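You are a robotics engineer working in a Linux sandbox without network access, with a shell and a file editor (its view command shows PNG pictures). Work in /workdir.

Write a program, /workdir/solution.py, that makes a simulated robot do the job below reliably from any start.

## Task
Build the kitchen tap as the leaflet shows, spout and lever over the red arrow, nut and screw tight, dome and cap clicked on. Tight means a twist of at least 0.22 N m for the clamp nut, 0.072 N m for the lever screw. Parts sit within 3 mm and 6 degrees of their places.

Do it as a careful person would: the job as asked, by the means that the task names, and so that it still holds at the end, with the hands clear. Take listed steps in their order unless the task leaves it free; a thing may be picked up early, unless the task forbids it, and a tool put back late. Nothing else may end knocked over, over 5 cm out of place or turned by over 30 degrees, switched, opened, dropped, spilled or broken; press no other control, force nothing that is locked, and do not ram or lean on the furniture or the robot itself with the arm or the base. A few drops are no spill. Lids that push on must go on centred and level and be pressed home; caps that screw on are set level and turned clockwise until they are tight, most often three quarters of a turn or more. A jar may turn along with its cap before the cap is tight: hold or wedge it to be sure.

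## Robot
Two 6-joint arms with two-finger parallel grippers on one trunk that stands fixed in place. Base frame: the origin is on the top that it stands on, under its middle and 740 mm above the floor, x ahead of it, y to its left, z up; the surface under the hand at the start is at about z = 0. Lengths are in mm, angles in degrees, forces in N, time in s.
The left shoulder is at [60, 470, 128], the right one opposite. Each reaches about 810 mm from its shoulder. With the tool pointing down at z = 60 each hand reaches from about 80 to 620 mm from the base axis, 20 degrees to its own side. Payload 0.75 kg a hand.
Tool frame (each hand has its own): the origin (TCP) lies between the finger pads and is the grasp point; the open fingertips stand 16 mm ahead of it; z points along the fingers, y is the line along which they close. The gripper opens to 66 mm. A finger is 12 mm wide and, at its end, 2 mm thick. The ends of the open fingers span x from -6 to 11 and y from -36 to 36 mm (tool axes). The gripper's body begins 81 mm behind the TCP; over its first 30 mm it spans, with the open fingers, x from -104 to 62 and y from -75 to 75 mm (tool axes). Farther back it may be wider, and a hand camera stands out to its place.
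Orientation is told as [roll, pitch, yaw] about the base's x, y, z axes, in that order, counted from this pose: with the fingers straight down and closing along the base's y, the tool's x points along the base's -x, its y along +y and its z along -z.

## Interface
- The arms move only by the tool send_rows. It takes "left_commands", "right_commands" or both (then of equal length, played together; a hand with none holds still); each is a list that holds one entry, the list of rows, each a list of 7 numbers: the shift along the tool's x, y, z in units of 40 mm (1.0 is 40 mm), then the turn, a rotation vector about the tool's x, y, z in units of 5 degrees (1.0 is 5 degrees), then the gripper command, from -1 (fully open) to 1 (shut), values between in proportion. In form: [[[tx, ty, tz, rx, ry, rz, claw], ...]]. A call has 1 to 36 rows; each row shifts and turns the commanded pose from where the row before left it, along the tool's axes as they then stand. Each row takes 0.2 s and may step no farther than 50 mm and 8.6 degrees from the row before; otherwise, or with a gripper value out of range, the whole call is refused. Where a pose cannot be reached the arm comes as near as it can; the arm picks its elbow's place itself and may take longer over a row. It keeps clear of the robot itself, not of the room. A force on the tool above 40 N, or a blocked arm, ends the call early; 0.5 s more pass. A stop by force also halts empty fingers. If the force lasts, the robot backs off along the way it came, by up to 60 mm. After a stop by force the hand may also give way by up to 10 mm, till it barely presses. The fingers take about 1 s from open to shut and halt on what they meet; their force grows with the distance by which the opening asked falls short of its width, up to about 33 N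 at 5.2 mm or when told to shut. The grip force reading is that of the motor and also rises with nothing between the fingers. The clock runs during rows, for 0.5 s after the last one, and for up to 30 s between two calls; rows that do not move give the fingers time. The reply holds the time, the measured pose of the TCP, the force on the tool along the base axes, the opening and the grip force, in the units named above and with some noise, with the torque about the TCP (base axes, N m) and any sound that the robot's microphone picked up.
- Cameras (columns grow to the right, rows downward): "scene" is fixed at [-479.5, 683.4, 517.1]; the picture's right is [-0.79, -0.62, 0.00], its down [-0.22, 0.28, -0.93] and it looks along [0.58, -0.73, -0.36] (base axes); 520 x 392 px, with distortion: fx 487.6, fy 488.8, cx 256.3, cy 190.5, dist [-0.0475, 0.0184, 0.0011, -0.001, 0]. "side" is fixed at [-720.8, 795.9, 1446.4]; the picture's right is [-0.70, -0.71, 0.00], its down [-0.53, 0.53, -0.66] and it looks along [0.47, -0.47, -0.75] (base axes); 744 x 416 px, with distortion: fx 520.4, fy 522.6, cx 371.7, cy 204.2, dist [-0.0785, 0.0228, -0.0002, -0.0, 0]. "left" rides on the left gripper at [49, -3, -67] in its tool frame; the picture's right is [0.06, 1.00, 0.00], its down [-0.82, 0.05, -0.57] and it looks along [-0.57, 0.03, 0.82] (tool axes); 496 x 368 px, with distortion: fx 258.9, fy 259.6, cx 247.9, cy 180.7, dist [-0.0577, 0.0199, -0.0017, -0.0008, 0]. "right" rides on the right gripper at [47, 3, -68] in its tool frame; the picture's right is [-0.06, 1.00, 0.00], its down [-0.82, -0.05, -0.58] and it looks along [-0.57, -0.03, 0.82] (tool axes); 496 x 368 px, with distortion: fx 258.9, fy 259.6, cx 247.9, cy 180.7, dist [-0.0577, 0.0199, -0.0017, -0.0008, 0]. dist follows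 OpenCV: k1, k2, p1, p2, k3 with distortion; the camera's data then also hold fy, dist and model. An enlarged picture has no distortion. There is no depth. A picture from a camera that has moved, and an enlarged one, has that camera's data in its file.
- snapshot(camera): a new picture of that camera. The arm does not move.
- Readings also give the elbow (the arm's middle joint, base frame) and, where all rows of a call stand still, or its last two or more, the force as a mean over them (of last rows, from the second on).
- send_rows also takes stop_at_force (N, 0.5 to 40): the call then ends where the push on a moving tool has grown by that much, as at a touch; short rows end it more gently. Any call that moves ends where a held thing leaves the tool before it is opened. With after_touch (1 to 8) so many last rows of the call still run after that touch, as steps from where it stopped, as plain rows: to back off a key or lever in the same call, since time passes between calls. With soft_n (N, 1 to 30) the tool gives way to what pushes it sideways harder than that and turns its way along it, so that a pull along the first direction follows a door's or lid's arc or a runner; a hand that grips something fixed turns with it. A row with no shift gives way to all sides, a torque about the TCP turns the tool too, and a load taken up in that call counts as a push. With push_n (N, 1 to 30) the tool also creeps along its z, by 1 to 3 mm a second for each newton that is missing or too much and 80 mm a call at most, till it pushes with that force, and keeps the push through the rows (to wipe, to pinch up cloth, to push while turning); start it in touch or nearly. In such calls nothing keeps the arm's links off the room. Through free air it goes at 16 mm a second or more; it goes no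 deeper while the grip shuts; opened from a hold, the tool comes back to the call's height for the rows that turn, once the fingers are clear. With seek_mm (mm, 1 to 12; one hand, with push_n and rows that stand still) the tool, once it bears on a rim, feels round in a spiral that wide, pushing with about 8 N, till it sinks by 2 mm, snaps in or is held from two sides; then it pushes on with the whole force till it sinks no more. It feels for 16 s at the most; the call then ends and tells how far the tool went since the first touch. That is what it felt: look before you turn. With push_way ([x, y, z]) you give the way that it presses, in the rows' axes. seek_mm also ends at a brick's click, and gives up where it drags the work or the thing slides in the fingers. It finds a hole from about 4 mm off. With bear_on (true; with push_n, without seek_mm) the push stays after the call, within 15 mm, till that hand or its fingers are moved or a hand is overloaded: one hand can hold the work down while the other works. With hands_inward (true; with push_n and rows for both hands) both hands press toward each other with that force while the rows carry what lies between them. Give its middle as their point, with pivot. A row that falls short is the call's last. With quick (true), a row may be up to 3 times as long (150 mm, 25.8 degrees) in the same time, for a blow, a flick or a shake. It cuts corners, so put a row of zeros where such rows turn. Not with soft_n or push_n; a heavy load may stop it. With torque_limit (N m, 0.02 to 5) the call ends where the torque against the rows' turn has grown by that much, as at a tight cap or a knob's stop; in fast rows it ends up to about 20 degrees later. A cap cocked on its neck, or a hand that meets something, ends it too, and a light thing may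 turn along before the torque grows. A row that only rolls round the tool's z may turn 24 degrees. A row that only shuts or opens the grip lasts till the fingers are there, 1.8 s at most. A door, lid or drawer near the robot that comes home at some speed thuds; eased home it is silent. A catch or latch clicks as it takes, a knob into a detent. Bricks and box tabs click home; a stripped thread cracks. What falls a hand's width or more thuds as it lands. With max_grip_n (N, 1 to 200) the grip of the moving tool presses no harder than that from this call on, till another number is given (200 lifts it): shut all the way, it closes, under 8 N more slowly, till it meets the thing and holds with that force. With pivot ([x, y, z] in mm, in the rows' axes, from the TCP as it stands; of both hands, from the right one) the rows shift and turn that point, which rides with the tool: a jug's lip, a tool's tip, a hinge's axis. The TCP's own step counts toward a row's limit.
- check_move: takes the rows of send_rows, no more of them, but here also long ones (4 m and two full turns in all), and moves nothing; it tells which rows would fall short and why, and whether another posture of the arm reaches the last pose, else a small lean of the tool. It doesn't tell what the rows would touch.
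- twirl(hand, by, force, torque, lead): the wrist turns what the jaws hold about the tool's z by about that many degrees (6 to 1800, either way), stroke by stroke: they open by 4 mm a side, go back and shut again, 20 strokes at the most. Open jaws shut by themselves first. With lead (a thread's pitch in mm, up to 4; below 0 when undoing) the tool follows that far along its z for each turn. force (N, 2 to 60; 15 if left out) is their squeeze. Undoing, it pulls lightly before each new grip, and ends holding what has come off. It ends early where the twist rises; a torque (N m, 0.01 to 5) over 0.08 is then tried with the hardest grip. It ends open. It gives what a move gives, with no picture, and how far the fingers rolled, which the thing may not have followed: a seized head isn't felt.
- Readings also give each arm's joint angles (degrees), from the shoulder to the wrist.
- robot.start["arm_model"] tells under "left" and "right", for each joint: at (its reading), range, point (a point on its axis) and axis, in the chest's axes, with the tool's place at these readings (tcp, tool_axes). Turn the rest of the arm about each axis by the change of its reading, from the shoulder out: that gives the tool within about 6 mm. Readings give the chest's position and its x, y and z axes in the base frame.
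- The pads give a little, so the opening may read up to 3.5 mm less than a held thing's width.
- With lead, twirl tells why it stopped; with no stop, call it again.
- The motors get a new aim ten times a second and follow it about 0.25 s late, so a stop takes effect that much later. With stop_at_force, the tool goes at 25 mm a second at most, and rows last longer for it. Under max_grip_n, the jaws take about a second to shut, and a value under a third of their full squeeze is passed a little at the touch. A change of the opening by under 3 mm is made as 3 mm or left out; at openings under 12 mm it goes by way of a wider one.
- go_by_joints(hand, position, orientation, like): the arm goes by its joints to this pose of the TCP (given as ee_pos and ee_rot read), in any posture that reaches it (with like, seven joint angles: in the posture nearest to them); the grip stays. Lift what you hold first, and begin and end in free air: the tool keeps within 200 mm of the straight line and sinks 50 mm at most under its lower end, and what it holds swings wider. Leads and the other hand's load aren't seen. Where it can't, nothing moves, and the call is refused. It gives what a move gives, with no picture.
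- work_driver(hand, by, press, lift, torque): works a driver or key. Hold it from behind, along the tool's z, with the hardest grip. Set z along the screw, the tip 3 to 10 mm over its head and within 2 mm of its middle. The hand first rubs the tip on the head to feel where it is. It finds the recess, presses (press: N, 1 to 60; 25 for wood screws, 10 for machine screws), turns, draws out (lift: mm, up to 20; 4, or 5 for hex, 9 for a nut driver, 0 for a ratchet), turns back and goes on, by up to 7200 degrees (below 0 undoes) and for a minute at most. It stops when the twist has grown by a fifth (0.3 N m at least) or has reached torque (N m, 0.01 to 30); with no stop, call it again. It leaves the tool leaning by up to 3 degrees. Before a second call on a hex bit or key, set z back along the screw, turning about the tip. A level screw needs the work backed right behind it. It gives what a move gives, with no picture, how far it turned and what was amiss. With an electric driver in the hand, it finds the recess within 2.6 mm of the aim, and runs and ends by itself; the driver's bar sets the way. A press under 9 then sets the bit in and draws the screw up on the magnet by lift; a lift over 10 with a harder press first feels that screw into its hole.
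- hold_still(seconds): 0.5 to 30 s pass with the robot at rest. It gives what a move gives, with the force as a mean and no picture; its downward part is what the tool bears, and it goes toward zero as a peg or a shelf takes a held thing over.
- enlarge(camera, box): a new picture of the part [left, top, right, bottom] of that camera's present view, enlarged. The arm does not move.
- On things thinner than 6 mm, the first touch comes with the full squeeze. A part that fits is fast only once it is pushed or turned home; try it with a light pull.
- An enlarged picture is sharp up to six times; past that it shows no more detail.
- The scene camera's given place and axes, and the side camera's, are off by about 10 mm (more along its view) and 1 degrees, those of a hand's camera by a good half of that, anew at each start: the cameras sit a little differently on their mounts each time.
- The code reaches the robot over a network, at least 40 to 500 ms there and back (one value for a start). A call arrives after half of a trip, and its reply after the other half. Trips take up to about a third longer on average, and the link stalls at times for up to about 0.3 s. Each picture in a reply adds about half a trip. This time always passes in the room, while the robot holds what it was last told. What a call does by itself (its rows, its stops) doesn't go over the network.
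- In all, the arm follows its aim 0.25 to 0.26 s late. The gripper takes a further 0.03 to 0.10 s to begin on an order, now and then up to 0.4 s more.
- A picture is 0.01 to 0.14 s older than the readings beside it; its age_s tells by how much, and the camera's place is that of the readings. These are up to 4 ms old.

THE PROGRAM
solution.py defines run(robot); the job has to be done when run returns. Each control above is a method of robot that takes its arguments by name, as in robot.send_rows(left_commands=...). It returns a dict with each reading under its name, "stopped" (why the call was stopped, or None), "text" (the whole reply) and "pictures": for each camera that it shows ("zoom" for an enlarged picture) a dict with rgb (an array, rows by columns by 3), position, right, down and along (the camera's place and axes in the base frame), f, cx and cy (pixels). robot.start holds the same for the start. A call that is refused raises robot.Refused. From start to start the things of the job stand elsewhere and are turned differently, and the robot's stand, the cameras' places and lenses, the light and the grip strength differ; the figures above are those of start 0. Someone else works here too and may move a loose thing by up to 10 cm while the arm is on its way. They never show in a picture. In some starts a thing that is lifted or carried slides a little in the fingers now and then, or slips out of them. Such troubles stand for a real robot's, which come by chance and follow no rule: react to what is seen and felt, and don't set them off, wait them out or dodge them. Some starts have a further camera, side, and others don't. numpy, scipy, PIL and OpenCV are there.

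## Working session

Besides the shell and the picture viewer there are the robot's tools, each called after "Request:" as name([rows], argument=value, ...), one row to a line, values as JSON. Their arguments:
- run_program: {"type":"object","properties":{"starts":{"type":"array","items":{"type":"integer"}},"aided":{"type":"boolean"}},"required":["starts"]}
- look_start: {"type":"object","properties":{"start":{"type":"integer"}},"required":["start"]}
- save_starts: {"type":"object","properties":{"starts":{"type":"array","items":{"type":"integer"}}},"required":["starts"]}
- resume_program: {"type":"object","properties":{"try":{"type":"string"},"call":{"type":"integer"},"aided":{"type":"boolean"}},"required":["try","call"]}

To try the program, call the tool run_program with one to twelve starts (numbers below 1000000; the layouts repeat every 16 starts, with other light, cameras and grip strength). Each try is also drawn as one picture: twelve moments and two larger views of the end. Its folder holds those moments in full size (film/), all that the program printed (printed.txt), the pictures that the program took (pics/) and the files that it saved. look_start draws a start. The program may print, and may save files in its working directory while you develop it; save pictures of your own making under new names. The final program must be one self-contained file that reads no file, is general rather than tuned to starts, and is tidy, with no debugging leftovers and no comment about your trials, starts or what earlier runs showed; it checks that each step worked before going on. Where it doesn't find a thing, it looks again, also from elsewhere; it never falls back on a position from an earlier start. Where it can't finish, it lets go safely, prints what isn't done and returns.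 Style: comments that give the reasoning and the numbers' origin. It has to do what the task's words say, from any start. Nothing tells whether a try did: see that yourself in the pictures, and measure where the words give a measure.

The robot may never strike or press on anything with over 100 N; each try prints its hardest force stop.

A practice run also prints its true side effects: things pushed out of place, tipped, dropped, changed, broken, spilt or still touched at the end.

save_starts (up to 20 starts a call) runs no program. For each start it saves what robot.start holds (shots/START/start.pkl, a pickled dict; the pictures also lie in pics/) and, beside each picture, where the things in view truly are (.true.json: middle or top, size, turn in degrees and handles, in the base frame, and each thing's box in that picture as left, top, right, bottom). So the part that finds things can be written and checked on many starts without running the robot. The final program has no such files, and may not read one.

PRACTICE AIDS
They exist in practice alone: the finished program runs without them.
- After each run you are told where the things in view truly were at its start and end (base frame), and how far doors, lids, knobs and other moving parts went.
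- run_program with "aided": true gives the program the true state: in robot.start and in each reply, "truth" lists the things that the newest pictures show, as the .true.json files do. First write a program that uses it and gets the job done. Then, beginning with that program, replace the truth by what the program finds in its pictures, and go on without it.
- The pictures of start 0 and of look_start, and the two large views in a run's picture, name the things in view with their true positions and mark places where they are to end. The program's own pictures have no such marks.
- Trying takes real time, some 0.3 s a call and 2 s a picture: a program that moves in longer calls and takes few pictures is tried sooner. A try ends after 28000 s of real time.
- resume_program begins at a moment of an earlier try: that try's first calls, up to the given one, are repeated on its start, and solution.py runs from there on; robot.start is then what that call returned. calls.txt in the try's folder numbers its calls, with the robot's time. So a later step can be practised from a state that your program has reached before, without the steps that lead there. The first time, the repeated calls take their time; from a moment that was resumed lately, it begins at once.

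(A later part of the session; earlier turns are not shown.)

```bash
cd /workdir && wc -l src/*.py && cat src/80_handling.py
```

```text
    25 src/00_head.py
    89 src/10_geometry.py
    60 src/20_chain.py
   270 src/30_arm.py
   220 src/40_vision.py
    65 src/45_shapes.py
   212 src/46_parts.py
   118 src/50_calib.py
   100 src/60_room.py
   146 src/70_cell.py
   148 src/72_bench.py
   264 src/75_survey.py
   237 src/80_handling.py
   363 src/90_job.py
  2317 total


# ---------------------------------------------------------------- taking parts and putting them down

HOVER = 45  # from this far above its grip, the hand's camera sees a part whole, above the fingers
OFF_AXIS = 1.0  # what gets turned is held this near the wrist's axis, just inside the fingertips' edge
HELD = np.array([4, 4, 4, 2, 2, 2])  # how far a part may settle in the fingers: degrees, then mm


def grip_on(part, yaw, pitch):
    """The tool's pose in the part's frame."""
    aside, waist = OFF_AXIS if part in (NUT, SCREW) else TIP[0], part.waist
    if abs(pitch) > 30 and part is not SCREW:  # the corner of a slanted fingertip reaches farther
        waist += 3 if abs(pitch) < 120 else -3
    return shift(Z * waist) @ attitude(yaw, pitch) @ shift((-aside, 0, part.bite - TIP[2]))


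def turns_for(part, T, to_fit):
    """How the fingers may be turned about the axis of a part that lies at T, and slant against it.

    To stand a part up, the hand leans one way as it takes it, and the other way as it puts it down.
    """
    if part is SCREW:
        pitches = (-42, -47) if to_fit else np.array([0, 12, -12, 24, -24, 36, -36]) - lean(T)
        turns = list(itertools.product(part.yaws, pitches))
        return turns + [(yaw + 180, -pitch) for yaw, pitch in turns if not to_fit]
    if part.toppled(T):
        turns = [(yaw, side * (lean(T) - slant)) for yaw in part.yaws for side in (1, -1) for slant in range(-10, 60, 5)]
        return [(yaw, pitch) for yaw, pitch in turns if not to_fit and abs((T @ attitude(yaw))[2, 1]) < 0.2
                and (part is not LEVER or attitude(yaw, pitch)[0, 2] > 0)]  # it is tipped over the end of its bar
    pitches = (0, 12, -12, 24, -24) if not to_fit else (0, 10, -10) if part is SPOUT else (0,)
    return list(itertools.product(part.yaws, pitches))


def grips_for(part, T, to_fit):
    if part is LEVER and 45 < lean(T) < 135 and not to_fit:  # on its side, only the hub's two faces are free
        over_hub = shift(apply(T, Z * 9) + Z * 8)
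        return [inv(T) @ over_hub @ attitude(heading(T) + yaw) @ shift(-TIP) for yaw in (0, 180)]
    return [grip_on(part, yaw, pitch) for yaw, pitch in turns_for(part, T, to_fit)]


def slant_of(held):
    return lean(DOWN @ held)


def held_sideways(part, held):
    return slant_of(held) > 33 and part is not SCREW


class Handling(Survey):
    """Chooses grips, and takes parts and puts them down."""

    def __init__(self, robot):
        super().__init__(robot)
        self.failures, self.dice = 0, np.random.default_rng(0)

    def ranked(self, options):
        """Options by their cost, which counts for less after each failure, so that others get their turn."""
        costs = [cost + self.dice.uniform(0, 4 * max(0, self.failures - 1)) for cost, _ in options]
        return [options[k][1] for k in np.argsort(costs, kind="stable")]

    def opening_for(self, part):
        return min(FULL_OPENING, part.span + 16)

    def grips(self, arm, part, T, room, to_fit):
        """The ways in which an arm can take a part lying at T, the roomiest first."""
        options = []
        for grip in grips_for(part, T, to_fit):
            path = [arm.solve(shift(Z * rise) @ T @ grip, spare=5) for rise in (0, 20, HOVER)]
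            if all(q is not None and abs(q[3]) < 80 for q in path):
                gap = min(room.gap(arm, q, self.opening_for(part), bench=False) for q in path)
                if gap > 1:
                    slant = 4 * slant_of(grip) if to_fit or part.toppled(T) else lean(T @ grip @ DOWN)
                    awkward = slant / 4 + 30 * abs((T @ grip)[2, 1]) + max(0, 40 - path[-1][2]) / 4
                    options.append((awkward + effort(arm.q, path[-1]) / 2 - min(gap, 14), grip))
        return self.ranked(options)

    def ways_to(self, arm, part, held, T, rise, period, room):
        """Poses like T, but for turns that don't matter, to which the arm can lower a part that it holds so."""
        options = []
        for yaw in range(0, 360, period or 15):
            goal = shift(T[:3, 3]) @ turn(Z * yaw) @ pose(T[:3, :3])
            path = [arm.solve(shift(Z * height) @ goal @ inv(held), spare=6) for height in (0, rise)]
            if all(q is not None and abs(q[3]) < 80 for q in path):
                load = load_of(part, held) if T[2, 3] < SLAB_TOP else None
                gap = min(room.gap(arm, q, self.opening_for(part), load, bench=False) for q in path)
                if gap > 6:
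                    awkward = abs(path[0][5]) / 30 + abs(path[0][3]) / 15 + max(0, 45 - path[-1][2]) / 4
                    options.append((awkward - min(gap, 20), goal))
        return self.ranked(options)

    def level_with_top(self, part):
        """The part's height when its underside is level with the top of the tap as built before it."""
        tops = [other.seat + other.corners[:, 2].max() for other in before(part) if other is not SPOUT]
        return max(tops + [BODY_TOP]) - part.corners[:, 2].min()

    def ways_home(self, part, held):
        rise = self.level_with_top(part) + 10 - part.seat
        return self.ways_to(self.fitter, part, held, self.home(part), rise, part.period, self.room(part, at_tap=True))

    def fitting_grip(self, part, T, room):
        """A grip by which the part can go straight from T onto the tap, or None."""
        grips = self.grips(self.fitter, part, T, room, True)[:8]
        return next((grip for grip in grips if self.ways_home(part, inv(grip))), None)

    def free_spots(self, arm, room, later):
        """Bare places on the bench that this arm shares with the fitting one, the roomiest first."""
        spots = grid(np.arange(90, 560, 10), np.arange(-400, 400, 10), 0)
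        far = np.max([np.linalg.norm((spots - a.chain.shoulder)[:, :2], axis=1) for a in (arm, self.fitter)], 0)
        spots, far = spots[(far > 200) & (far < 570)], far[(far > 200) & (far < 570)]
        worth = sum(r.distance(spots + Z * 10, 60) + r.distance(spots + Z * 130, 110) / 2 for r in (room, later))
        worth -= far.clip(480) / 3 + np.linalg.norm(spots - self.stand[:3, 3], axis=1) / 20
        while len(spots):
            best = spots[worth.argmax()]
            yield best
            apart = np.linalg.norm(spots - best, axis=1) > 35
            spots, worth = spots[apart], worth[apart]

    def staging_place(self, arm, part, held):
        """Where an arm that holds the part so can leave it for the fitting arm, or None."""
        room, later = self.room(part), self.room(part, before(part))
        for spot in itertools.islice(self.free_spots(arm, room, later), 12):
            goals = self.ways_to(arm, part, held, shift(spot) @ part.rests[0], HOVER, 0, room)
            for goal in goals[:1 if len(part.yaws) > 6 else None]:
                if self.fitting_grip(part, goal, later) is not None:
                    return goal
        return None

    def any_place(self, arm, part):
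        """Where a part can be put down at all: as it should lie, or as near to that as the hand can lean."""
        room, rest, axis = self.room(), part.rests[0], X if arm.by_faces else Y
        hangings = sorted((pose((DOWN @ turn(axis * angle) @ arm.held)[:3, :3]) for angle in range(-68, 69, 4)),
                          key=lambda T: abs(lean(T) - lean(rest)))
        for T in [rest] + [shift(-Z * apply(T, part.corners)[:, 2].min()) @ T for T in hangings]:
            for spot in itertools.islice(self.free_spots(arm, room, room), 25):
                for goal in self.ways_to(arm, part, arm.held, shift(spot) @ T, HOVER, 0, room):
                    return goal
        raise Trouble(f"there is no place to put the {part.name} down")

    def put_aside(self, arm):
        goal = self.staging_place(arm, arm.part, arm.held)
        self.set_down(arm, self.any_place(arm, arm.part) if goal is None else goal)

    def bring(self, part):
        """Move a part to where the fitting arm can take it in the way that it has to go on."""
        T, room = self.places[part], self.room(part)
        ways = [(arm, grip) for arm in self.nearest(T[:3, 3]) for grip in self.grips(arm, part, T, room, False)[:8]]
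        if not ways:
            self.lose(part, "lies where neither hand can take it")
        staged = (way for way in ways if self.staging_place(way[0], part, inv(way[1])) is not None)
        arm, grip = next(staged, min(ways, key=lambda way: slant_of(way[1])))
        self.take(arm, part, grip)
        self.put_aside(arm)

    def close_on(self, arm, part, grip):
        """Come down round a part from above it and shut the fingers."""
        T = self.places[part]
        over_waist = part.span / 2 if lean(T) > 45 else min(part.corners[:, 2].max(), 48) - part.waist
        arm.settle(shift(Z * (over_waist + 8)) @ T @ grip, across=1.0)
        left = arm.sink(shift(Z * 0.5) @ T @ grip, TIP, 5, TOUCH)
        if left > part.bite:
            raise Trouble(f"the fingers do not get down round the {part.name}")
        arm.grip(0, max_grip_n=200)
        held = inv(arm.tool) @ self.places.pop(part)
        arm.part, arm.held, arm.slipped = part, shift(-Y * apply(held, Z * part.waist)[1]) @ held, False
        if not arm.holding:
            raise Trouble(f"the {part.name} is not between the fingers")

    def take(self, arm, part, grip):
        arm.opening = self.opening_for(part)
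        self.travel(arm, arm.solve(shift(Z * HOVER) @ self.places[part] @ grip))
        self.relook(arm, part)
        self.close_on(arm, part, grip)
        arm.lift(35)
        self.check_hold(arm)

    def check_hold(self, arm):
        """Measure how the part sits in the fingers; it may have slid or swung. Tells whether that showed."""
        part, T = arm.part, arm.tool @ arm.held
        if not arm.holding:
            raise Trouble(f"the {part.name} is not in the fingers")
        if held_sideways(part, arm.held):  # chrome shows few edges from the side
            return False
        view = arm.look(apply(T, part.corners), 8)
        fit = fit_part(view, part, [T], 6, HELD / (2.5 if part is SCREW else 1))
        if fit.share < 0.7 and part is not SCREW:  # a screw looks the same when it swings towards the camera
            pivot = arm.tool @ shift(apply(arm.held, Z * part.waist))
            guesses = [pivot @ turn(Y * angle) @ inv(pivot) @ T for angle in range(-40, 41, 8)]
            moved = fit_part(view, part, guesses, 12, HELD)
            fit = moved if moved.share > 0.6 and worth(moved) > 1.4 * worth(fit) else fit
        sure = fit.share > 0.5 and fit.count > 25
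        if sure:
            was, now = (apply(P, Z * part.waist) - view.camera[:3, 3] for P in (T, fit.pose))
            back = (unit(now) * np.linalg.norm(was) - now) * (part is SCREW)  # too small to show its distance
            arm.held = inv(arm.tool) @ shift(back) @ same_way(part, fit.pose, T)
        return sure

    def let_go(self, arm, rise=45):
        part = arm.part
        self.places[part], arm.part = arm.tool @ arm.held, None
        arm.relax()
        arm.grip(self.opening_for(part), max_grip_n=200)
        arm.lift(rise)

    def roll_over(self, arm):
        """Tip a part that stands on its rim over onto its foot, letting it pivot between the fingertips."""
        part, T = arm.part, arm.tool @ arm.held
        axis, pads = unit(cross(T[:3, 2], Z)), TIP - Z * part.bite / 2
        rim = T[:3, 3] + cross(T[:3, 2], axis) * part.span / 2
        start = apply(arm.tool, pads)
        arm.grip(0, max_grip_n=4)
        for angle in np.arange(0, lean(T) - 20, 5):
            goal = rim + rot(axis * angle) @ (start - rim) - Z * 3
            arm.nudge((goal - apply(arm.tool, pads)).clip(-4, 4), point=pads)

    def set_down(self, arm, goal):
        part = arm.part
        self.hover(arm, goal @ inv(arm.held), 35)
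        doubt = 5 if self.check_hold(arm) else 20
        arm.settle(shift(Z * doubt) @ goal @ inv(arm.held), arm.held[:3, 3], across=3)
        if arm.sink(shift(-Z) @ goal @ inv(arm.held), arm.held[:3, 3], 2, TOUCH - 1) > doubt + 3:
            self.clutter = np.vstack([self.clutter, goal[:3, 3]])  # something has been put there
            raise Trouble(f"the {part.name} does not get down to the bench")
        if part is DOME and lean(goal) > 45:  # top-heavy, it would fall back
            self.roll_over(arm)
        self.let_go(arm)
        self.places[part] = shift((self.places[part] - goal)[:3, 3] * [1, 1, 0]) @ goal
        if held_sideways(part, arm.held) or abs(lean(goal) - lean(part.rests[0])) > 10:
            self.forget(part)  # it has yet to be seen how it settled

    def hover(self, arm, T, rise):
        """Go to above a pose, with the shoulder so far back that it need only come forward from there."""
        high, low = arm.solve(shift(Z * rise) @ T, 0), arm.solve(T, 0)
        if high is None or low is None:
            raise Trouble(f"the {arm.side} arm cannot get there")
        high[1] = min(high[1], low[1])
        self.travel(arm, high)
```

```bash
cd /workdir && cat src/90_job.py
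```

```text
# ---------------------------------------------------------------- building the tap

# Tightening: the torque that the task asks, the grip for running the thread down, which slips before
# it can strip it, the thread's pitch, and the fingertips' height over the part's origin.
Thread = collections.namedtuple("Thread", "torque squeeze pitch tips")
THREADS = {NUT: Thread(0.22, 12, 1.5, 5), SCREW: Thread(0.072, 25, 0.8, 0.8)}
WRIST_FRICTION = 0.025  # what the wrist reads while it turns freely
PUSH_HOME = 31  # push fits take up to 25 N, and friction adds to the reading
# Where the fingertips press a part down: how far apart they are, and the height of its top face there.
SHOULDERS = {BASE_RING: (48, 10), SPOUT: (46, 48), SLIP_RING: (46, 5), CARTRIDGE: (17, 48), DOME: (36, 24),
             LEVER: (16, 18), CAP: (0, 10.5)}
# Where the fingertips go to swing a part: just under the middle of the spout's tube, and of the lever's bar.
HANDLES = {SPOUT: (120, 0, 52), LEVER: (62, 0, 7)}


class Job(Handling):
    """Puts the parts on in order, and checks each before the next."""

    def __init__(self, robot):
        super().__init__(robot)
        self.done, self.twists, self.faults = [], {}, []
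        self.corrections = collections.Counter()
        self.trouble = None  # the failure that has yet to be recovered from

    def need(self, part):
        if not self.locate(part):
            raise Trouble(f"the {part.name} is nowhere to be seen")

    def clear_away(self, part):
        self.need(part)
        self.bring(part)

    def in_the_way(self, part):
        """Whether the tap, once built as far as this part, would keep both hands from it."""
        later = self.room(part, before(part))
        return part in self.places and not any(self.grips(arm, part, self.places[part], later, False) for arm in self.arms)

    def fetch(self, part):
        for _ in range(5):
            self.need(part)
            grip = self.fitting_grip(part, self.places[part], self.room(part))
            if grip is not None:
                return self.take(self.fitter, part, grip)
            self.bring(part)
        raise Trouble(f"the {part.name} cannot be taken in the way that it has to go on")

    def put_on(self, part):
        arm, top, foot = self.fitter, self.level_with_top(part), Z * part.corners[:, 2].min()

        def lower(height, step, force):
            arm.sink(at(height), apply(arm.held, foot), step, force)
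            return (arm.tool @ arm.held)[2, 3] - height

        def at(height):
            return shift(aside + Z * (height - part.seat)) @ goals[0] @ inv(arm.held)

        for miss in (0, 0, 0.8, -0.8, 0, 1.5, -1.5):  # a single camera is least sure of distance
            aside, goals = np.zeros(3), self.ways_home(part, arm.held)
            if not goals:
                raise Trouble(f"the {part.name} cannot go on as it is held")
            self.hover(arm, at(top - 10), 24)
            sure = self.check_hold(arm)
            arm.settle(at(top + 9), apply(arm.held, foot), across=1.0, tries=5)
            if not (self.check_hold(arm) or sure):
                raise Trouble(f"the {part.name} sits askew in the fingers")
            sight = unit(apply(arm.tool @ arm.held, foot) - (arm.tool @ arm.mount)[:3, 3])
            aside = miss * unit(sight * [1, 1, 0]) + self.hole_offset(part)
            arm.heard = ""
            if top > part.entry + 10:
                lower(part.entry + 7, 4, TOUCH)
            if lower(part.entry - 5, 0.9 if part is SCREW else 1.5, TOUCH) < 3 or part is CAP:
                break
            height = (arm.tool @ arm.held)[2, 3]
            if part is SCREW and height > part.entry + 1:
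                # Its tip is on the lever now, which tells where on the line of sight it is.
                farther = np.clip((top - 0.8 - height) / min(sight[2], -0.3), -2, 2)
                arm.held = inv(arm.tool) @ shift(sight * farther) @ arm.tool @ arm.held
            arm.relax()
            arm.lift(top + 10 - height)
        else:
            raise Trouble(f"the {part.name} does not find its way on")
        force = PUSH_HOME if part is CARTRIDGE else TOUCH + 2
        lower(part.seat + 5, 2 if part is SCREW else 5, force)
        lower(part.seat - 2, 2, force)
        if part in (DOME, CAP):
            arm.press(apply(arm.held, foot), PUSH_HOME)
        self.let_go(arm, 20 if part in THREADS else 45)

    def hole_offset(self, part):
        """The lever has play on its stem, so its hole is looked for, in one picture with the screw."""
        if part is not SCREW:
            return np.zeros(3)
        view = self.fitter.look(self.home(SCREW)[:3, 3], 22)
        fit = fit_part(view, LEVER, [self.places[LEVER]], 3, [2, 2, 1, 1.5, 1.5, 1])
        offset = (apply(fit.pose, Z * (SCREW.seat - LEVER.seat)) - self.stand[:3, 3]) * [1, 1, 0]
        return offset.clip(-2, 2) * (fit.share > 0.6)

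    def straddle(self, part, T):
        """Bring the open fingers down round a part on the tap, unless they are there already.

        They must stay off the part's seat: drawn down on it by the thread, they rub and feign a twist.
        """
        arm, middle = self.fitter, TIP * Z

        def near(across, upright):
            move, twist = arm.miss(T, middle)
            return math.hypot(*move[:2]) < across and abs(move[2]) < upright and np.linalg.norm(twist) < 3

        arm.opening = self.opening_for(part)
        for attempt in range(4):
            if attempt or not near(4, 8):
                if apply(arm.tool, middle)[2] < T[2, 3]:
                    arm.lift(12)
                self.hover(arm, T, max(16, LEVER.entry + 24 - T[2, 3]))
                arm.settle(shift(Z * 16) @ T, middle, across=1.0, tries=6)
                arm.sink(shift(Z * 6) @ T, middle, 3, TOUCH)
            arm.poise(T, middle)
            if near(1.8, 2.5):
                return
        raise Trouble(f"the fingers do not get round the {part.name}")

    def tighten(self, part):
        """Turn the nut or the screw in strokes of the wrist. Returns the twist that it bore in the end."""
        arm, thread = self.fitter, THREADS[part]
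        flats, proud = heading(self.places[part]), self.places[part][2, 3] - part.seat
        starts = [shift(apply(self.home(part), Z * thread.tips)) @ attitude(flats + yaw) @ shift((-OFF_AXIS, 0, -TIP[2]))
                  for yaw in range(0, 360, part.period or 5)]
        start = max((T for T in starts if arm.solve(T, 6) is not None), key=lambda T: arm.solve(T)[5], default=None)
        if start is None:
            raise Trouble(f"the {part.name} is out of reach")
        stiff, pulls, missed = False, [], 0
        for _ in range(40):  # the screw needs eight strokes of 300 degrees, and then a few pulls
            self.straddle(part, shift(Z * (max(0, proud - 1.5) - 0.7 * stiff)) @ start)  # a full stroke sinks 0.7 mm
            wound = arm.aim[5]
            arm.grip(0, max_grip_n=200 if stiff else thread.squeeze)
            too_high = apply(arm.tool, TIP * Z)[2] > part.seat + max(0, proud) + thread.tips + 1.5
            missed = missed + 1 if too_high or abs(arm.width - part.span) > 3.5 else 0
            if missed > 4:
                raise Trouble(f"the {part.name} is not between the fingers")
            if stiff and not missed:
                twist = self.pull_tight(thread.torque)
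                stiff = twist > 0.75 * thread.torque
                pulls += [twist] * bool(stiff)
            elif not missed:
                stopped = arm.roll(wound + 140, 15, torque_limit=0.8 * thread.torque)
                proud -= thread.pitch * (wound - arm.q[5]) / 360
                stiff = bool(stopped) or arm.twist > thread.torque or proud < -1.5
                pulls = pulls if wound - arm.q[5] < 120 else []  # if it ran on that far, it had only seemed tight
            lost = arm.width < part.span - 3.5
            arm.grip(self.opening_for(part), max_grip_n=200)
            if lost:  # fingers that snap off the head can turn it back a little
                pulls = pulls[:2]
                arm.lift(15)
            # The less the twist is over what is asked, the more pulls it takes to be sure of it.
            elif len(pulls) > 1 and max(pulls[1:]) > (1.65 - 0.1 * len(pulls)) * thread.torque:
                arm.lift(45)
                return max(pulls[1:])
            arm.roll(arm.aim[5] - wound)
        raise Trouble(f"the {part.name} turns but does not get tight")

    def pull_tight(self, torque):
        """Turn on in small steps. Returns the twist reached, or 0 if the thread still runs freely.

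        On the screw the fingers slip, and bite best as the head's corners pass, so this goes on for 60 degrees.
        """
        arm, felt, best = self.fitter, [], 0
        began = arm.tool[:3, 3]
        while len(felt) < 40 and best <= 1.45 * torque and np.linalg.norm(arm.tool[:3, 3] - began) < 3:
            arm.roll(1.5)
            felt.append(arm.twist - WRIST_FRICTION)
            best = max(best, np.mean(felt[-5:]) - 0.04 / math.sqrt(len(felt[-5:])))  # less twice the noise
            if len(felt) > 15 and best < 0.4 * torque:
                return 0
        return best

    def feel_screw(self):
        """The screw's pose on the tap, by a touch on its head; in pictures its mirror image misleads."""
        arm, head = self.fitter, SCREW.corners[:, 2].max()
        grip = shift(Z * head) @ DOWN @ shift(-TIP)
        arm.opening = 0
        for goal in self.ways_home(SCREW, inv(grip))[:1]:
            self.hover(arm, goal @ grip, 24)
            arm.settle(shift(Z * 12) @ goal @ grip, across=1.0, tries=6)
            proud = arm.sink(shift(-4 * Z) @ goal @ grip, TIP, 1.0, TOUCH + 1) - 3.2  # the pads give 0.8 mm
            arm.relax()
            arm.lift(30)
            if proud > -2:
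                self.places[SCREW] = shift(Z * proud) @ self.home(SCREW)
                return shift(Z * proud)
        self.lose(SCREW, "is not in the lever")

    def tamp(self, part):
        """Press a part home with the fingertips on its top."""
        arm, (arm.opening, height) = self.fitter, SHOULDERS[part]
        for yaw in part.yaws:
            grip = shift(Z * height) @ attitude(yaw) @ shift(-TIP)
            for goal in self.ways_home(part, inv(grip))[:1]:
                above = max(self.level_with_top(part) - height, self.places[part][2, 3]) - part.seat
                above += 28 if part is CARTRIDGE else 10  # clear of its stem
                self.hover(arm, goal @ grip, above + 10)
                arm.settle(shift(Z * above) @ goal @ grip, across=0.8, tries=6)
                arm.sink(shift(-2 * Z) @ goal @ grip, TIP, 2.5, 2 * TOUCH)
                arm.press(TIP, PUSH_HOME + 3)
                arm.relax()
                return arm.lift(above + 30)
        raise Trouble(f"the {part.name} is out of reach")

    def align(self, part, angle):
        """Turn a part on the tap clockwise by a few degrees."""
        arm, T = self.fitter, self.places[part]
        grips = self.grips(arm, part, T, self.room(part, at_tap=True), True)
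        if not grips:
            raise Trouble(f"the {part.name} is out of reach")
        arm.opening = self.opening_for(part)
        self.hover(arm, T @ grips[0], HOVER)
        self.close_on(arm, part, grips[0])
        goal = arm.q[5] - angle
        for _ in range(4):
            arm.roll(np.clip(arm.q[5] - goal, -4, 4))
            if abs(arm.q[5] - goal) < 0.4 or abs(arm.twist) > 0.3:
                break
        self.let_go(arm)

    def measure(self, part):
        """Look at the tap from the side, where heights show, for the part's pose on it."""
        if part is SCREW:
            return self.feel_screw()
        arm, home = self.fitter, self.home(part)
        arm.opening = FULL_OPENING
        for q in itertools.islice(self.clear_viewpoints(arm, home[:3, 3], (200,), (-25,)), 0, 9, 4):
            self.travel(arm, q)
            fit = fit_on_tap(arm.look(apply(home, part.corners), 12), part, home)
            if fit.share > 0.4 and fit.pose[2, 3] > part.seat - 3:  # any lower, it is the part beneath
                self.places[part] = same_way(part, fit.pose, home)
                return inv(home) @ self.places[part]
        self.lose(part, "is not on the tap")

    def bearing(self, part):
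        """How far the spout or the lever points off the arrow. From the side, a finger would hide the spout."""
        if part is LEVER:
            return heading(self.measure(LEVER))
        home = self.home(SPOUT)
        for slant in (0, -12, 12):
            if arm := self.face(apply(home, HANDLES[SPOUT]), (240, 290), [PLUMB + slant]):
                T = aimed(arm.look(apply(home, HANDLES[SPOUT]), 95), home, 45)
                if T is not None:
                    self.places[SPOUT] = T
                    return heading(inv(home) @ T)
        raise Trouble("the spout does not show over the arrow")

    def point(self, part):
        """Swing the spout or the lever over the arrow, by shutting the fingers gently round it there."""
        arm = self.fitter
        for attempt in range(8):
            off = self.bearing(part)
            if abs(off) < min(3 + attempt / 2, 5):  # the task allows 6 degrees
                return
            T = self.home(part) @ turn(Z * (off - np.clip(off, -8, 8)))  # the open fingers span 10 each way
            room, grip = self.room(part), shift(HANDLES[part]) @ DOWN @ shift(-TIP)
            ways = [(room.gap(arm, q, FULL_OPENING), yaw) for yaw in (0, 180)
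                    if (q := arm.solve(T @ grip @ turn(Z * yaw), 6)) is not None]
            if not ways or max(ways)[0] < 2:
                break
            arm.opening, T = FULL_OPENING, T @ grip @ turn(Z * max(ways)[1])
            self.hover(arm, T, HOVER)
            arm.settle(shift(Z * 26) @ T, across=1.0, tries=6)
            if arm.sink(T, TIP, 4, TOUCH) < 3:
                arm.grip(0, rest=10, max_grip_n=10)
            arm.relax()
            arm.grip(FULL_OPENING, max_grip_n=200)
            arm.lift(HOVER)
        raise Trouble(f"the {part.name} does not stay over the arrow")

    def install(self, part):
        """Put a part on, unless it is there, and work on it till it is seen to be home."""
        arm = self.fitter
        if not self.on_tap(part):
            self.fetch(part)
            self.put_on(part)
        elif part in THREADS:
            self.measure(part)
        if part in THREADS:
            self.twists[part] = self.tighten(part)
        for attempt in range(5):
            off = self.measure(part)
            if off[2, 3] < 1.5 and (arm.clicked or part not in (DOME, CAP) or attempt > 1):  # the task allows 3 mm
                return
            self.corrections[part] += 1
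            if part in THREADS or self.corrections[part] > 8:  # what still does not go is not forced
                break
            if part in (CARTRIDGE, LEVER) and abs(heading(off)) > 3 and attempt % 2 == 0:  # its key or square binds
                self.align(part, heading(off))
            else:
                self.tamp(part)
        raise Trouble(f"the {part.name} does not go home")

    def recover(self):
        """After trouble: empty hands go up and open; what is still held goes back on the bench."""
        for arm in self.arms:
            if arm.part and not arm.holding:
                part, arm.part = arm.part, None
                self.last_seen[part] = (arm.tool @ arm.held)[:3, 3]
                if math.dist(self.last_seen[part][:2], self.stand[:2, 3]) < 15:  # it may have fallen into place
                    self.places[part] = self.home(part)
            if arm is self.busy and arm.tool[2, 3] < 220:
                arm.relax()
                if not arm.part:
                    arm.grip(arm.width + 10, max_grip_n=200)
                arm.lift(50)
            if arm.part:
                self.put_aside(arm)

    def persist(self, step, *arguments, tries=10):
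        """Take a step till it works out, setting the hands right after each failure."""
        for self.failures in range(tries):
            try:
                if self.trouble:
                    self.recover()
                    self.trouble = None
                return step(*arguments)
            except Trouble as trouble:
                self.trouble = trouble
        raise self.trouble

    def try_to(self, step, *arguments, tries):
        """Like persist, but a failure is only noted for the report."""
        try:
            self.persist(step, *arguments, tries=tries)
        except (Trouble, self.robot.Refused) as trouble:
            self.faults.append(str(trouble))

    def build(self):
        self.persist(self.get_bearings, tries=2)
        self.persist(self.survey, tries=3)
        self.persist(self.calibrate, self.other(self.fitter), (190, 230), (0, 15, 30), 3)
        self.persist(self.calibrate, self.fitter, (170, 200), (-30, -12, 6, 24), 6)
        for part in filter(self.in_the_way, PARTS):
            with contextlib.suppress(Trouble):  # it gets another chance when its turn comes
                self.persist(self.clear_away, part, tries=6)
        for part in PARTS:
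            self.persist(self.install, part)
            self.done.append(part)
            if part is SPOUT:
                with contextlib.suppress(Trouble):  # it swivels, and is checked again at the end
                    self.persist(self.point, SPOUT, tries=2)
        for part in HANDLES:  # tightening may have dragged them round
            self.try_to(self.point, part, tries=2)

    def stand_back(self):
        for arm in self.arms:
            self.park(arm)


def run(robot):
    job = Job(robot)
    job.try_to(job.build, tries=1)
    job.try_to(job.stand_back, tries=4)
    faults = job.faults + [f"the {part.name} is not fitted" for part in PARTS if part not in job.done]
    faults += [f"the {part.name} bore only {twist:.3f} N m before the fingers slipped"
               for part, twist in job.twists.items() if twist < THREADS[part].torque]
    print("Not done: " + "; ".join(faults) if faults else "The tap is built.")
```

```bash
cd /workdir && cat src/20_chain.py src/30_arm.py; cat dev/t26.py
```

```text
# ---------------------------------------------------------------- kinematics

JOINTS = [0, 1, 3, 4, 5, 6]  # the third of the seven reported angles is a dummy


class Chain:
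    """An arm as its motors report it: waist, shoulder, elbow and a spherical wrist."""

    def __init__(self, start, side):
        model = start["arm_model"][side]
        chest = pose(np.array(start["chest axes"]).T, start["chest position"])
        self.home = np.array(model["at"])[JOINTS]
        self.low, self.high = np.array(model["range"])[JOINTS].T
        self.points = apply(chest, np.array(model["point"])[JOINTS])
        self.axes = unit(np.array(model["axis"])[JOINTS] @ chest[:3, :3].T)
        tool = chest @ pose(np.array(model["tool_axes"]).T, model["tcp"])
        self.tool = pose(Rotation.from_matrix(tool[:3, :3]).as_matrix(), tool[:3, 3])
        self.shoulder = self.points[1]
        self.wrist_in_tool = apply(inv(self.tool), self.points[4])

    def links(self, q):
        """How each link has moved since the start."""
        moved, result = np.eye(4), []
        for axis, point, angle in zip(self.axes, self.points, q - self.home):
            R = rot(axis * angle)
            moved = moved @ pose(R, point - R @ point)
            result.append(moved)
        return result

    def forward(self, q):
        return self.links(q)[-1] @ self.tool

    def inverse(self, T):
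        """Joint angles for a pose, elbow up and wrist unflipped; None beyond reach."""
        a = self.axes
        upper, fore = self.points[2] - self.shoulder, self.points[4] - self.points[2]
        wrist = apply(T, self.wrist_in_tool) - self.shoulder
        bend = (wrist @ wrist - upper @ upper - fore @ fore) / (2 * math.sqrt((upper @ upper) * (fore @ fore)))
        if abs(bend) > 1:
            return None
        d = np.zeros(6)
        d[0] = swing(a[0], upper + fore, wrist)
        d[2] = math.degrees(math.acos(bend)) - swing(a[2], upper, fore)
        waist, elbow = rot(a[0] * d[0]), rot(a[2] * d[2])
        d[1] = swing(a[1], upper + elbow @ fore, waist.T @ wrist)
        rest = (waist @ rot(a[1] * d[1]) @ elbow).T @ T[:3, :3] @ self.tool[:3, :3].T
        d[4] = math.degrees(math.acos(np.clip(a[3] @ rest @ self.tool[:3, 2], -1, 1)))
        at_home = swing(a[4], a[3], self.tool[:3, 2])
        d[4] = math.copysign(d[4], at_home) - at_home
        pitch = rot(a[4] * d[4])
        d[3] = swing(a[3], pitch @ a[5], rest @ a[5])
        d[5] = swing(a[5], a[4], (rot(a[3] * d[3]) @ pitch).T @ rest @ a[4])
        return wrap(self.home + d)

    def allows(self, q, spare=3.0):
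        """Inside the joint ranges, and off the straight elbow (11 degrees) and the straight wrist."""
        return (q is not None and (q > self.low + spare).all() and (q < self.high - spare).all()
                and q[2] > 18 and q[4] > 14)


# ---------------------------------------------------------------- one arm

# What the readings do not know: the base's tilt and shift, the six joints' zero errors, and the
# camera's tilt and shift on its mount. These are their likely sizes, from the robot's description.
ERROR_SPREAD = np.array([0.6] * 3 + [4.0] * 3 + [1.2, 1.0, 1.0, 3.0, 2.5, 3.0] + [0.6] * 3 + [6, 6, 12])
FULL_OPENING = 66.0
SHOULDER = np.eye(6)[1]
GIVE = np.array([4, 6, 7, 4, 3.2, 8])  # each joint stays within so many degrees of its command, even under load
TOUCH = 6.5  # friction alone makes Fz read up to 4 N while the hand sinks
TIP = np.array([3.7, 0, 15.8])  # midway between the fingertips, which end a little off the tool's axis


def camera_pose(picture):
    axes = np.array([picture["right"], picture["down"], picture["along"]]).T
    return pose(Rotation.from_matrix(axes).as_matrix(), picture["position"])


class Arm:
    """Moves one arm by true poses. q holds the joint angles as read, aim those commanded."""

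    def __init__(self, robot, side):
        self.robot, self.side = robot, side
        self.chain = Chain(robot.start, side)
        self.lens = robot.start["pictures"][side]
        self.told_mount = inv(self.chain.tool) @ camera_pose(self.lens)
        self.set_errors(np.zeros(len(ERROR_SPREAD)))
        self.heard, self.slipped = "", False
        self.read(robot.start)
        self.aim, self.slack = self.q.copy(), True  # slack: the shoulder may be anywhere in its play
        self.opening = FULL_OPENING
        self.part, self.held = None, None  # what is in the fingers, and its pose in the tool's frame

    def set_errors(self, errors):
        self.errors = errors
        self.base = shift(self.chain.shoulder) @ from_six(errors[:6]) @ shift(-self.chain.shoulder)
        self.zeros = errors[6:12]
        self.mount = self.told_mount @ from_six(errors[12:])

    def tool_at(self, q):
        return self.base @ self.chain.forward(q + self.zeros)

    @property
    def tool(self):
        return self.tool_at(self.q)

    @property
    def clicked(self):
        return "snap" in self.heard or "click" in self.heard

    @property
    def by_faces(self):
        """Whether the part is held by its top and its foot, and not by its wall."""
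        return abs(self.held[1, 2]) > 0.7

    @property
    def holding(self):
        if self.part is None or self.slipped:
            return False
        return abs(self.width + 1 - (self.part.corners[:, 2].max() if self.by_faces else self.part.span)) < 4

    @property
    def twist(self):
        """The torque against a clockwise turn. About the tool's own axis, only the last joint's friction shows."""
        return -self.moment @ self.chain.forward(self.q)[:3, 2]

    def solve(self, T, spare=3.0):
        """Joint readings at which the tool truly has this pose, or None."""
        q = self.chain.inverse(inv(self.base) @ T)
        q = None if q is None else q - self.zeros
        return q if self.chain.allows(q, spare) else None

    def joints_from(self, told):
        """Poses are reported finer than joint angles, except where the elbow is nearly straight."""
        q = self.chain.inverse(told)
        return q if q is not None and np.abs(q - self.q).max() < 3 else self.q

    def joints_of(self, picture):
        return self.joints_from(camera_pose(picture) @ inv(self.told_mount))

    def read(self, reply):
        side = self.side
        self.q = np.array(reply[side + "_joint angles"])[JOINTS]
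        attitude = Rotation.from_euler("xyz", reply[side + "_ee_rot"], degrees=True).as_matrix()
        self.q = self.joints_from(pose(attitude, reply[side + "_ee_pos"]) @ DOWN)
        self.force = np.array(reply.get(side + "_mean force", reply[side + "_force"]))
        self.moment = np.array(reply[side + "_moment"])
        self.width = reply[side + "_width"]
        self.heard += reply.get("heard", "")

    def steps(self, path):
        poses = [self.chain.forward(q) for q in path]
        return np.array([to_six(inv(a) @ b) for a, b in zip(poses, poses[1:])])

    def send(self, aims, speed=40.0, rest=0, **options):
        """Command a line of joint angles at so many mm a row. Returns why it ended early, or None."""
        path = [self.aim]
        for aim in aims:
            last = path[-1]
            turns, shifts = np.linalg.norm(self.steps(np.linspace(last, aim, 9)).reshape(8, 2, 3), axis=2).max(0) * 8
            size = max(shifts, 5.5 * turns, 5.5 * np.abs(aim - last).max())
            count = max(1, math.ceil(size / speed))  # 40 mm go with 7.3 degrees, under a row's 50 and 8.6
            path += list(np.linspace(last, aim, count + 1)[1:])
        return self.play(self.steps(path + [path[-1]] * rest), path[-1], **options)

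    def play(self, steps, aim, **options):
        self.slack = True
        claw = 1 - 2 * self.opening / FULL_OPENING
        rows = [np.r_[step[3:] / 40, step[:3] / 5, claw].tolist() for step in steps]
        for first in range(0, len(rows), 36):
            reply = self.robot.send_rows(**{self.side + "_commands": [rows[first:first + 36]]}, **options)
            self.read(reply)
            why = reply["stopped"] or ("out of reach" if "out of reach" in reply["text"] else None)
            if why:
                self.aim = self.q.copy()  # the robot does the same
                self.slipped |= "left the tool" in why
                return why
        self.aim = aim
        if (np.abs(aim - self.q) > GIVE).any():  # near a joint's end, or near itself, the robot drops rows without a word
            self.resync()
            return "it fell short"
        return None

    def roll(self, angle, step=20, **options):
        """Turn the last joint alone, clockwise as seen along the fingers; its reading then falls."""
        count = max(1, math.ceil(abs(angle) / step))
        return self.play([np.r_[0, 0, angle / count, 0, 0, 0]] * count, self.aim - np.eye(6)[5] * angle, **options)

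    def hoist(self, q):
        """A command that leaves the tool no lower than q has it, whichever way the shoulder came."""
        return q - SHOULDER * math.hypot(*(apply(self.tool_at(q), self.chain.wrist_in_tool) - self.chain.shoulder)[:2]) / 200

    def follow(self, path):
        """Go through these joint angles, in free air."""
        why = self.send([self.hoist(q) for q in path], 28 if self.part else 40)
        if why:
            raise Trouble(f"the {self.side} arm was stopped on its way: {why}")

    def levers(self, point):
        """How the tool turns and a point of it moves for a degree of each joint."""
        at, columns = apply(self.tool, point), []
        for link, axis, on_axis in zip(self.chain.links(self.q + self.zeros), self.chain.axes, self.chain.points):
            axis = (self.base @ link)[:3, :3] @ axis
            columns.append(np.r_[axis, np.radians(cross(axis, at - apply(self.base @ link, on_axis)))])
        return np.array(columns).T

    def change_for(self, move, twist=(0, 0, 0), point=TIP):
        """The change of joint angles that shifts a point of the tool and turns the tool about it."""
        at = apply(self.tool, point)
        now, then = (self.chain.inverse(inv(self.base) @ T @ self.tool)
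                     for T in (np.eye(4), shift(at + move) @ turn(twist) @ shift(-at)))
        if now is None or then is None:
            raise Trouble(f"the {self.side} arm is at the end of its reach")
        return wrap(then - now)

    def but_shoulder(self, change, point):
        """The change of the other joints that comes nearest to doing the same."""
        levers = self.levers(point) * np.c_[[1, 1, 1, 2, 2, 0.5]]
        return np.insert(np.linalg.lstsq(np.delete(levers, 1, 1), levers @ change, rcond=None)[0], 1, 0)

    def nudge(self, move, twist=(0, 0, 0), point=TIP, speed=6.0):
        """A fine move that never takes the shoulder back.

        On the forward side of its play the shoulder's friction bears a push; on the other side
        it gives way at once and tilts the tool.
        """
        change = self.change_for(move, twist, point)
        if change[1] < 0:
            change = self.but_shoulder(change, point)
        if self.slack:
            change[1] += max(0, self.q[1] - self.aim[1] - 0.4)
        why = self.send([self.aim + change], speed)
        self.slack = False
        return why

    def miss(self, T, point=TIP):
        return apply(T, point) - apply(self.tool, point), rotvec(T @ inv(self.tool))

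    def settle(self, T, point=TIP, across=0.5, upright=2.0, tries=14):
        """Come down on a pose from above, till a point of the tool is within so many mm of its place."""
        for _ in range(tries):
            move, twist = self.miss(T, point)
            if math.hypot(*move[:2]) < across and move[2] > -upright and np.linalg.norm(twist) < 0.6 + across / 2:
                return True
            gain = 0.8 if move[2] < -8 else 0.55
            move[2] = min(0, move[2] + 1.2)  # the arm creeps on by that much
            if self.nudge(move * gain, twist * gain, point) or self.force[2] > 2 * TOUCH:
                raise Trouble(f"the {self.side} hand met something on its way down")
        return False

    def sink(self, T, point, step, force):
        """Lower a point of the tool onto its place in T, or till Fz reads that force. Returns the mm left."""
        behind = 0.0
        while True:
            move, twist = self.miss(T, point)
            if move[2] > -0.5 or self.force[2] > force or behind > 4 + force / 2 or math.hypot(*move[:2]) > 5:
                return -move[2]
            down = min(step, 0.3 - move[2])
            aside = (move - move.clip(-0.2, 0.2)).clip(-1.2, 1.2) / 2  # a stuck joint that is pushed on jumps
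            if self.nudge(np.r_[aside[:2], -down], twist.clip(-1, 1) * 0.3, point):
                return -self.miss(T, point)[0][2]
            behind = max(0.0, 0.9 * behind + down - (self.miss(T, point)[0][2] - move[2]))

    def press(self, point, force):
        """Bear straight down till Fz reads that force. Shoulder and elbow give about 0.25 degrees per N m."""
        for _ in range(12):
            if self.force[2] > force - 1 or self.clicked:
                break
            torques = -np.degrees(self.levers(point)[5]) / 1000 * min(6, force - self.force[2])
            if self.send([self.aim + torques * [0, 0.12, 0.25, 0, 0, 0]], 4):
                break

    def relax(self):
        """Stop pushing; otherwise the hand would plunge as the fingers open."""
        self.send([self.q - 0.6 * SHOULDER], 6)

    def poise(self, T, point):
        """Bring a point of the tool to rest at its place in T, from a few mm off.

        In the middle of its play the shoulder does not creep. The elbow still sticks and slips,
        so the place has to hold for two calls running.
        """
        self.send([np.where(SHOULDER, (self.q + self.hoist(self.q)) / 2, self.aim)], 12)
        was_there = False
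        for _ in range(18):
            move = self.miss(T, point)[0]
            if move[2] < 0 and self.force[2] > TOUCH:
                move[2] = 0
            there = math.hypot(*move[:2]) < 1.2 and abs(move[2]) < 0.8
            if there and was_there:
                break
            step, was_there = (move / 2).clip(-1, 1) * (not there), there
            self.send([self.aim + self.but_shoulder(self.change_for(step, point=point), point)], 6)

    def lift(self, rise):
        path = raised(self, self.q, self.tool[2, 3] + rise, 12)
        return self.send([self.hoist(q) for q in path[1:]], 14)

    def grip(self, opening, rest=3, **options):
        self.opening = float(np.clip(opening, 0, FULL_OPENING))
        self.send([], rest=rest, **options)

    def resync(self):
        """After the robot's own routines the command is unknown; only this call sets it outright."""
        aim = self.q - 0.6 * SHOULDER
        T = self.chain.forward(aim)
        attitude = Rotation.from_matrix((T @ DOWN)[:3, :3]).as_euler("xyz", degrees=True)
        with contextlib.suppress(self.robot.Refused):
            self.read(self.robot.go_by_joints(hand=self.side, position=T[:3, 3].tolist(), orientation=attitude.tolist(),
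                                              like=np.insert(aim, 2, 0).tolist()))
            self.aim = aim

    def picture(self, low, high):
        """An enlarged picture of the view between two corners, given as shares of its size."""
        box = np.round(np.array([low, high]) * self.lens["rgb"].shape[1::-1]).astype(int)
        return View(self, self.robot.enlarge(camera=self.side, box=box.ravel().tolist())["pictures"]["zoom"])

    def look(self, points, margin=10.0):
        """A picture enlarged on these points, with a margin in mm."""
        size = np.array(self.lens["rgb"].shape[1::-1])
        seen = apply(inv(self.tool @ self.mount), np.atleast_2d(points))
        depth = np.maximum(seen[:, 2:], 20)
        flat = seen[:, :2] / depth
        flat = flat * (1 + self.lens["dist"][0] * np.minimum((flat ** 2).sum(1, keepdims=True), 1))
        at, pad = [self.lens["cx"], self.lens["cy"]] + self.lens["f"] * flat, self.lens["f"] * margin / depth
        low, high = ((at - pad).min(0) / size).clip(0, 1), ((at + pad).max(0) / size).clip(0, 1)
        half = max((high - low).max(), 1 / 6) / 2  # no detail is gained past six times
        middle = np.clip((low + high) / 2, half, 1 - half)
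        return self.picture(middle - half, middle + half)
from ol import *
import re
rb=Dummy(); rb.start=pickle.load(open('/workdir/shots/0/start.pkl','rb')); arms={s:Arm(rb,s) for s in('left','right')}
def feats(a,q,w):
    T=a.chain.forward(q); links=a.chain.links(q); sh=a.chain.shoulder
    wr=apply(links[4],a.chain.points[4]); el=apply(links[2],a.chain.points[2])
    b=hand_balls(round(w)); c=apply(T,b[:,:3])
    up=np.linspace(sh,el,20); d1=(np.linalg.norm(c[:,None]-up,axis=2).min(1)-b[:,3]).min()
    col=np.linspace(sh*[1,1,0],sh,10); d2=(np.linalg.norm(c[:,None]-col,axis=2).min(1)-b[:,3]).min()
    return np.linalg.norm(wr-sh),d1,d2,math.hypot(*(T[:3,3]-sh)[:2])
for d in sorted(glob.glob('runs/0[1-3]*_start*')):
    if not os.path.exists(d+'/log.pkl') or not os.path.exists(d+'/trace.txt'): continue
    bad={(float(m[0]),m[1]) for m in re.findall(r"^ *([\d.]+) +>> send_rows (left|right) hand out of reach.*robot's body",open(d+'/trace.txt').read(),re.M)}
    try: L=pickle.load(open(d+'/log.pkl','rb'))
    except Exception: continue
    good=[]
    for e in L:
        r=e[2]
        if 'left_joint angles' not in r: continue
        for s in arms:
            q=np.array(r[s+'_joint angles'])[JOINTS]
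            if (r['clock'],s) in bad: print('BAD ',d[5:],r['clock'],s,q.round(),np.round(feats(arms[s],q,r[s+'_width'])))
            elif q[2]>143: good.append((q[2],s,r['clock'],q.tolist(),r[s+'_width']))
    if good:
        _,s,t,q,w=max(good); print('ok  ',d[5:],t,s,np.round(q),np.round(feats(arms[s],np.array(q),w)))
print(arms['left'].chain.low,arms['left'].chain.high)
```

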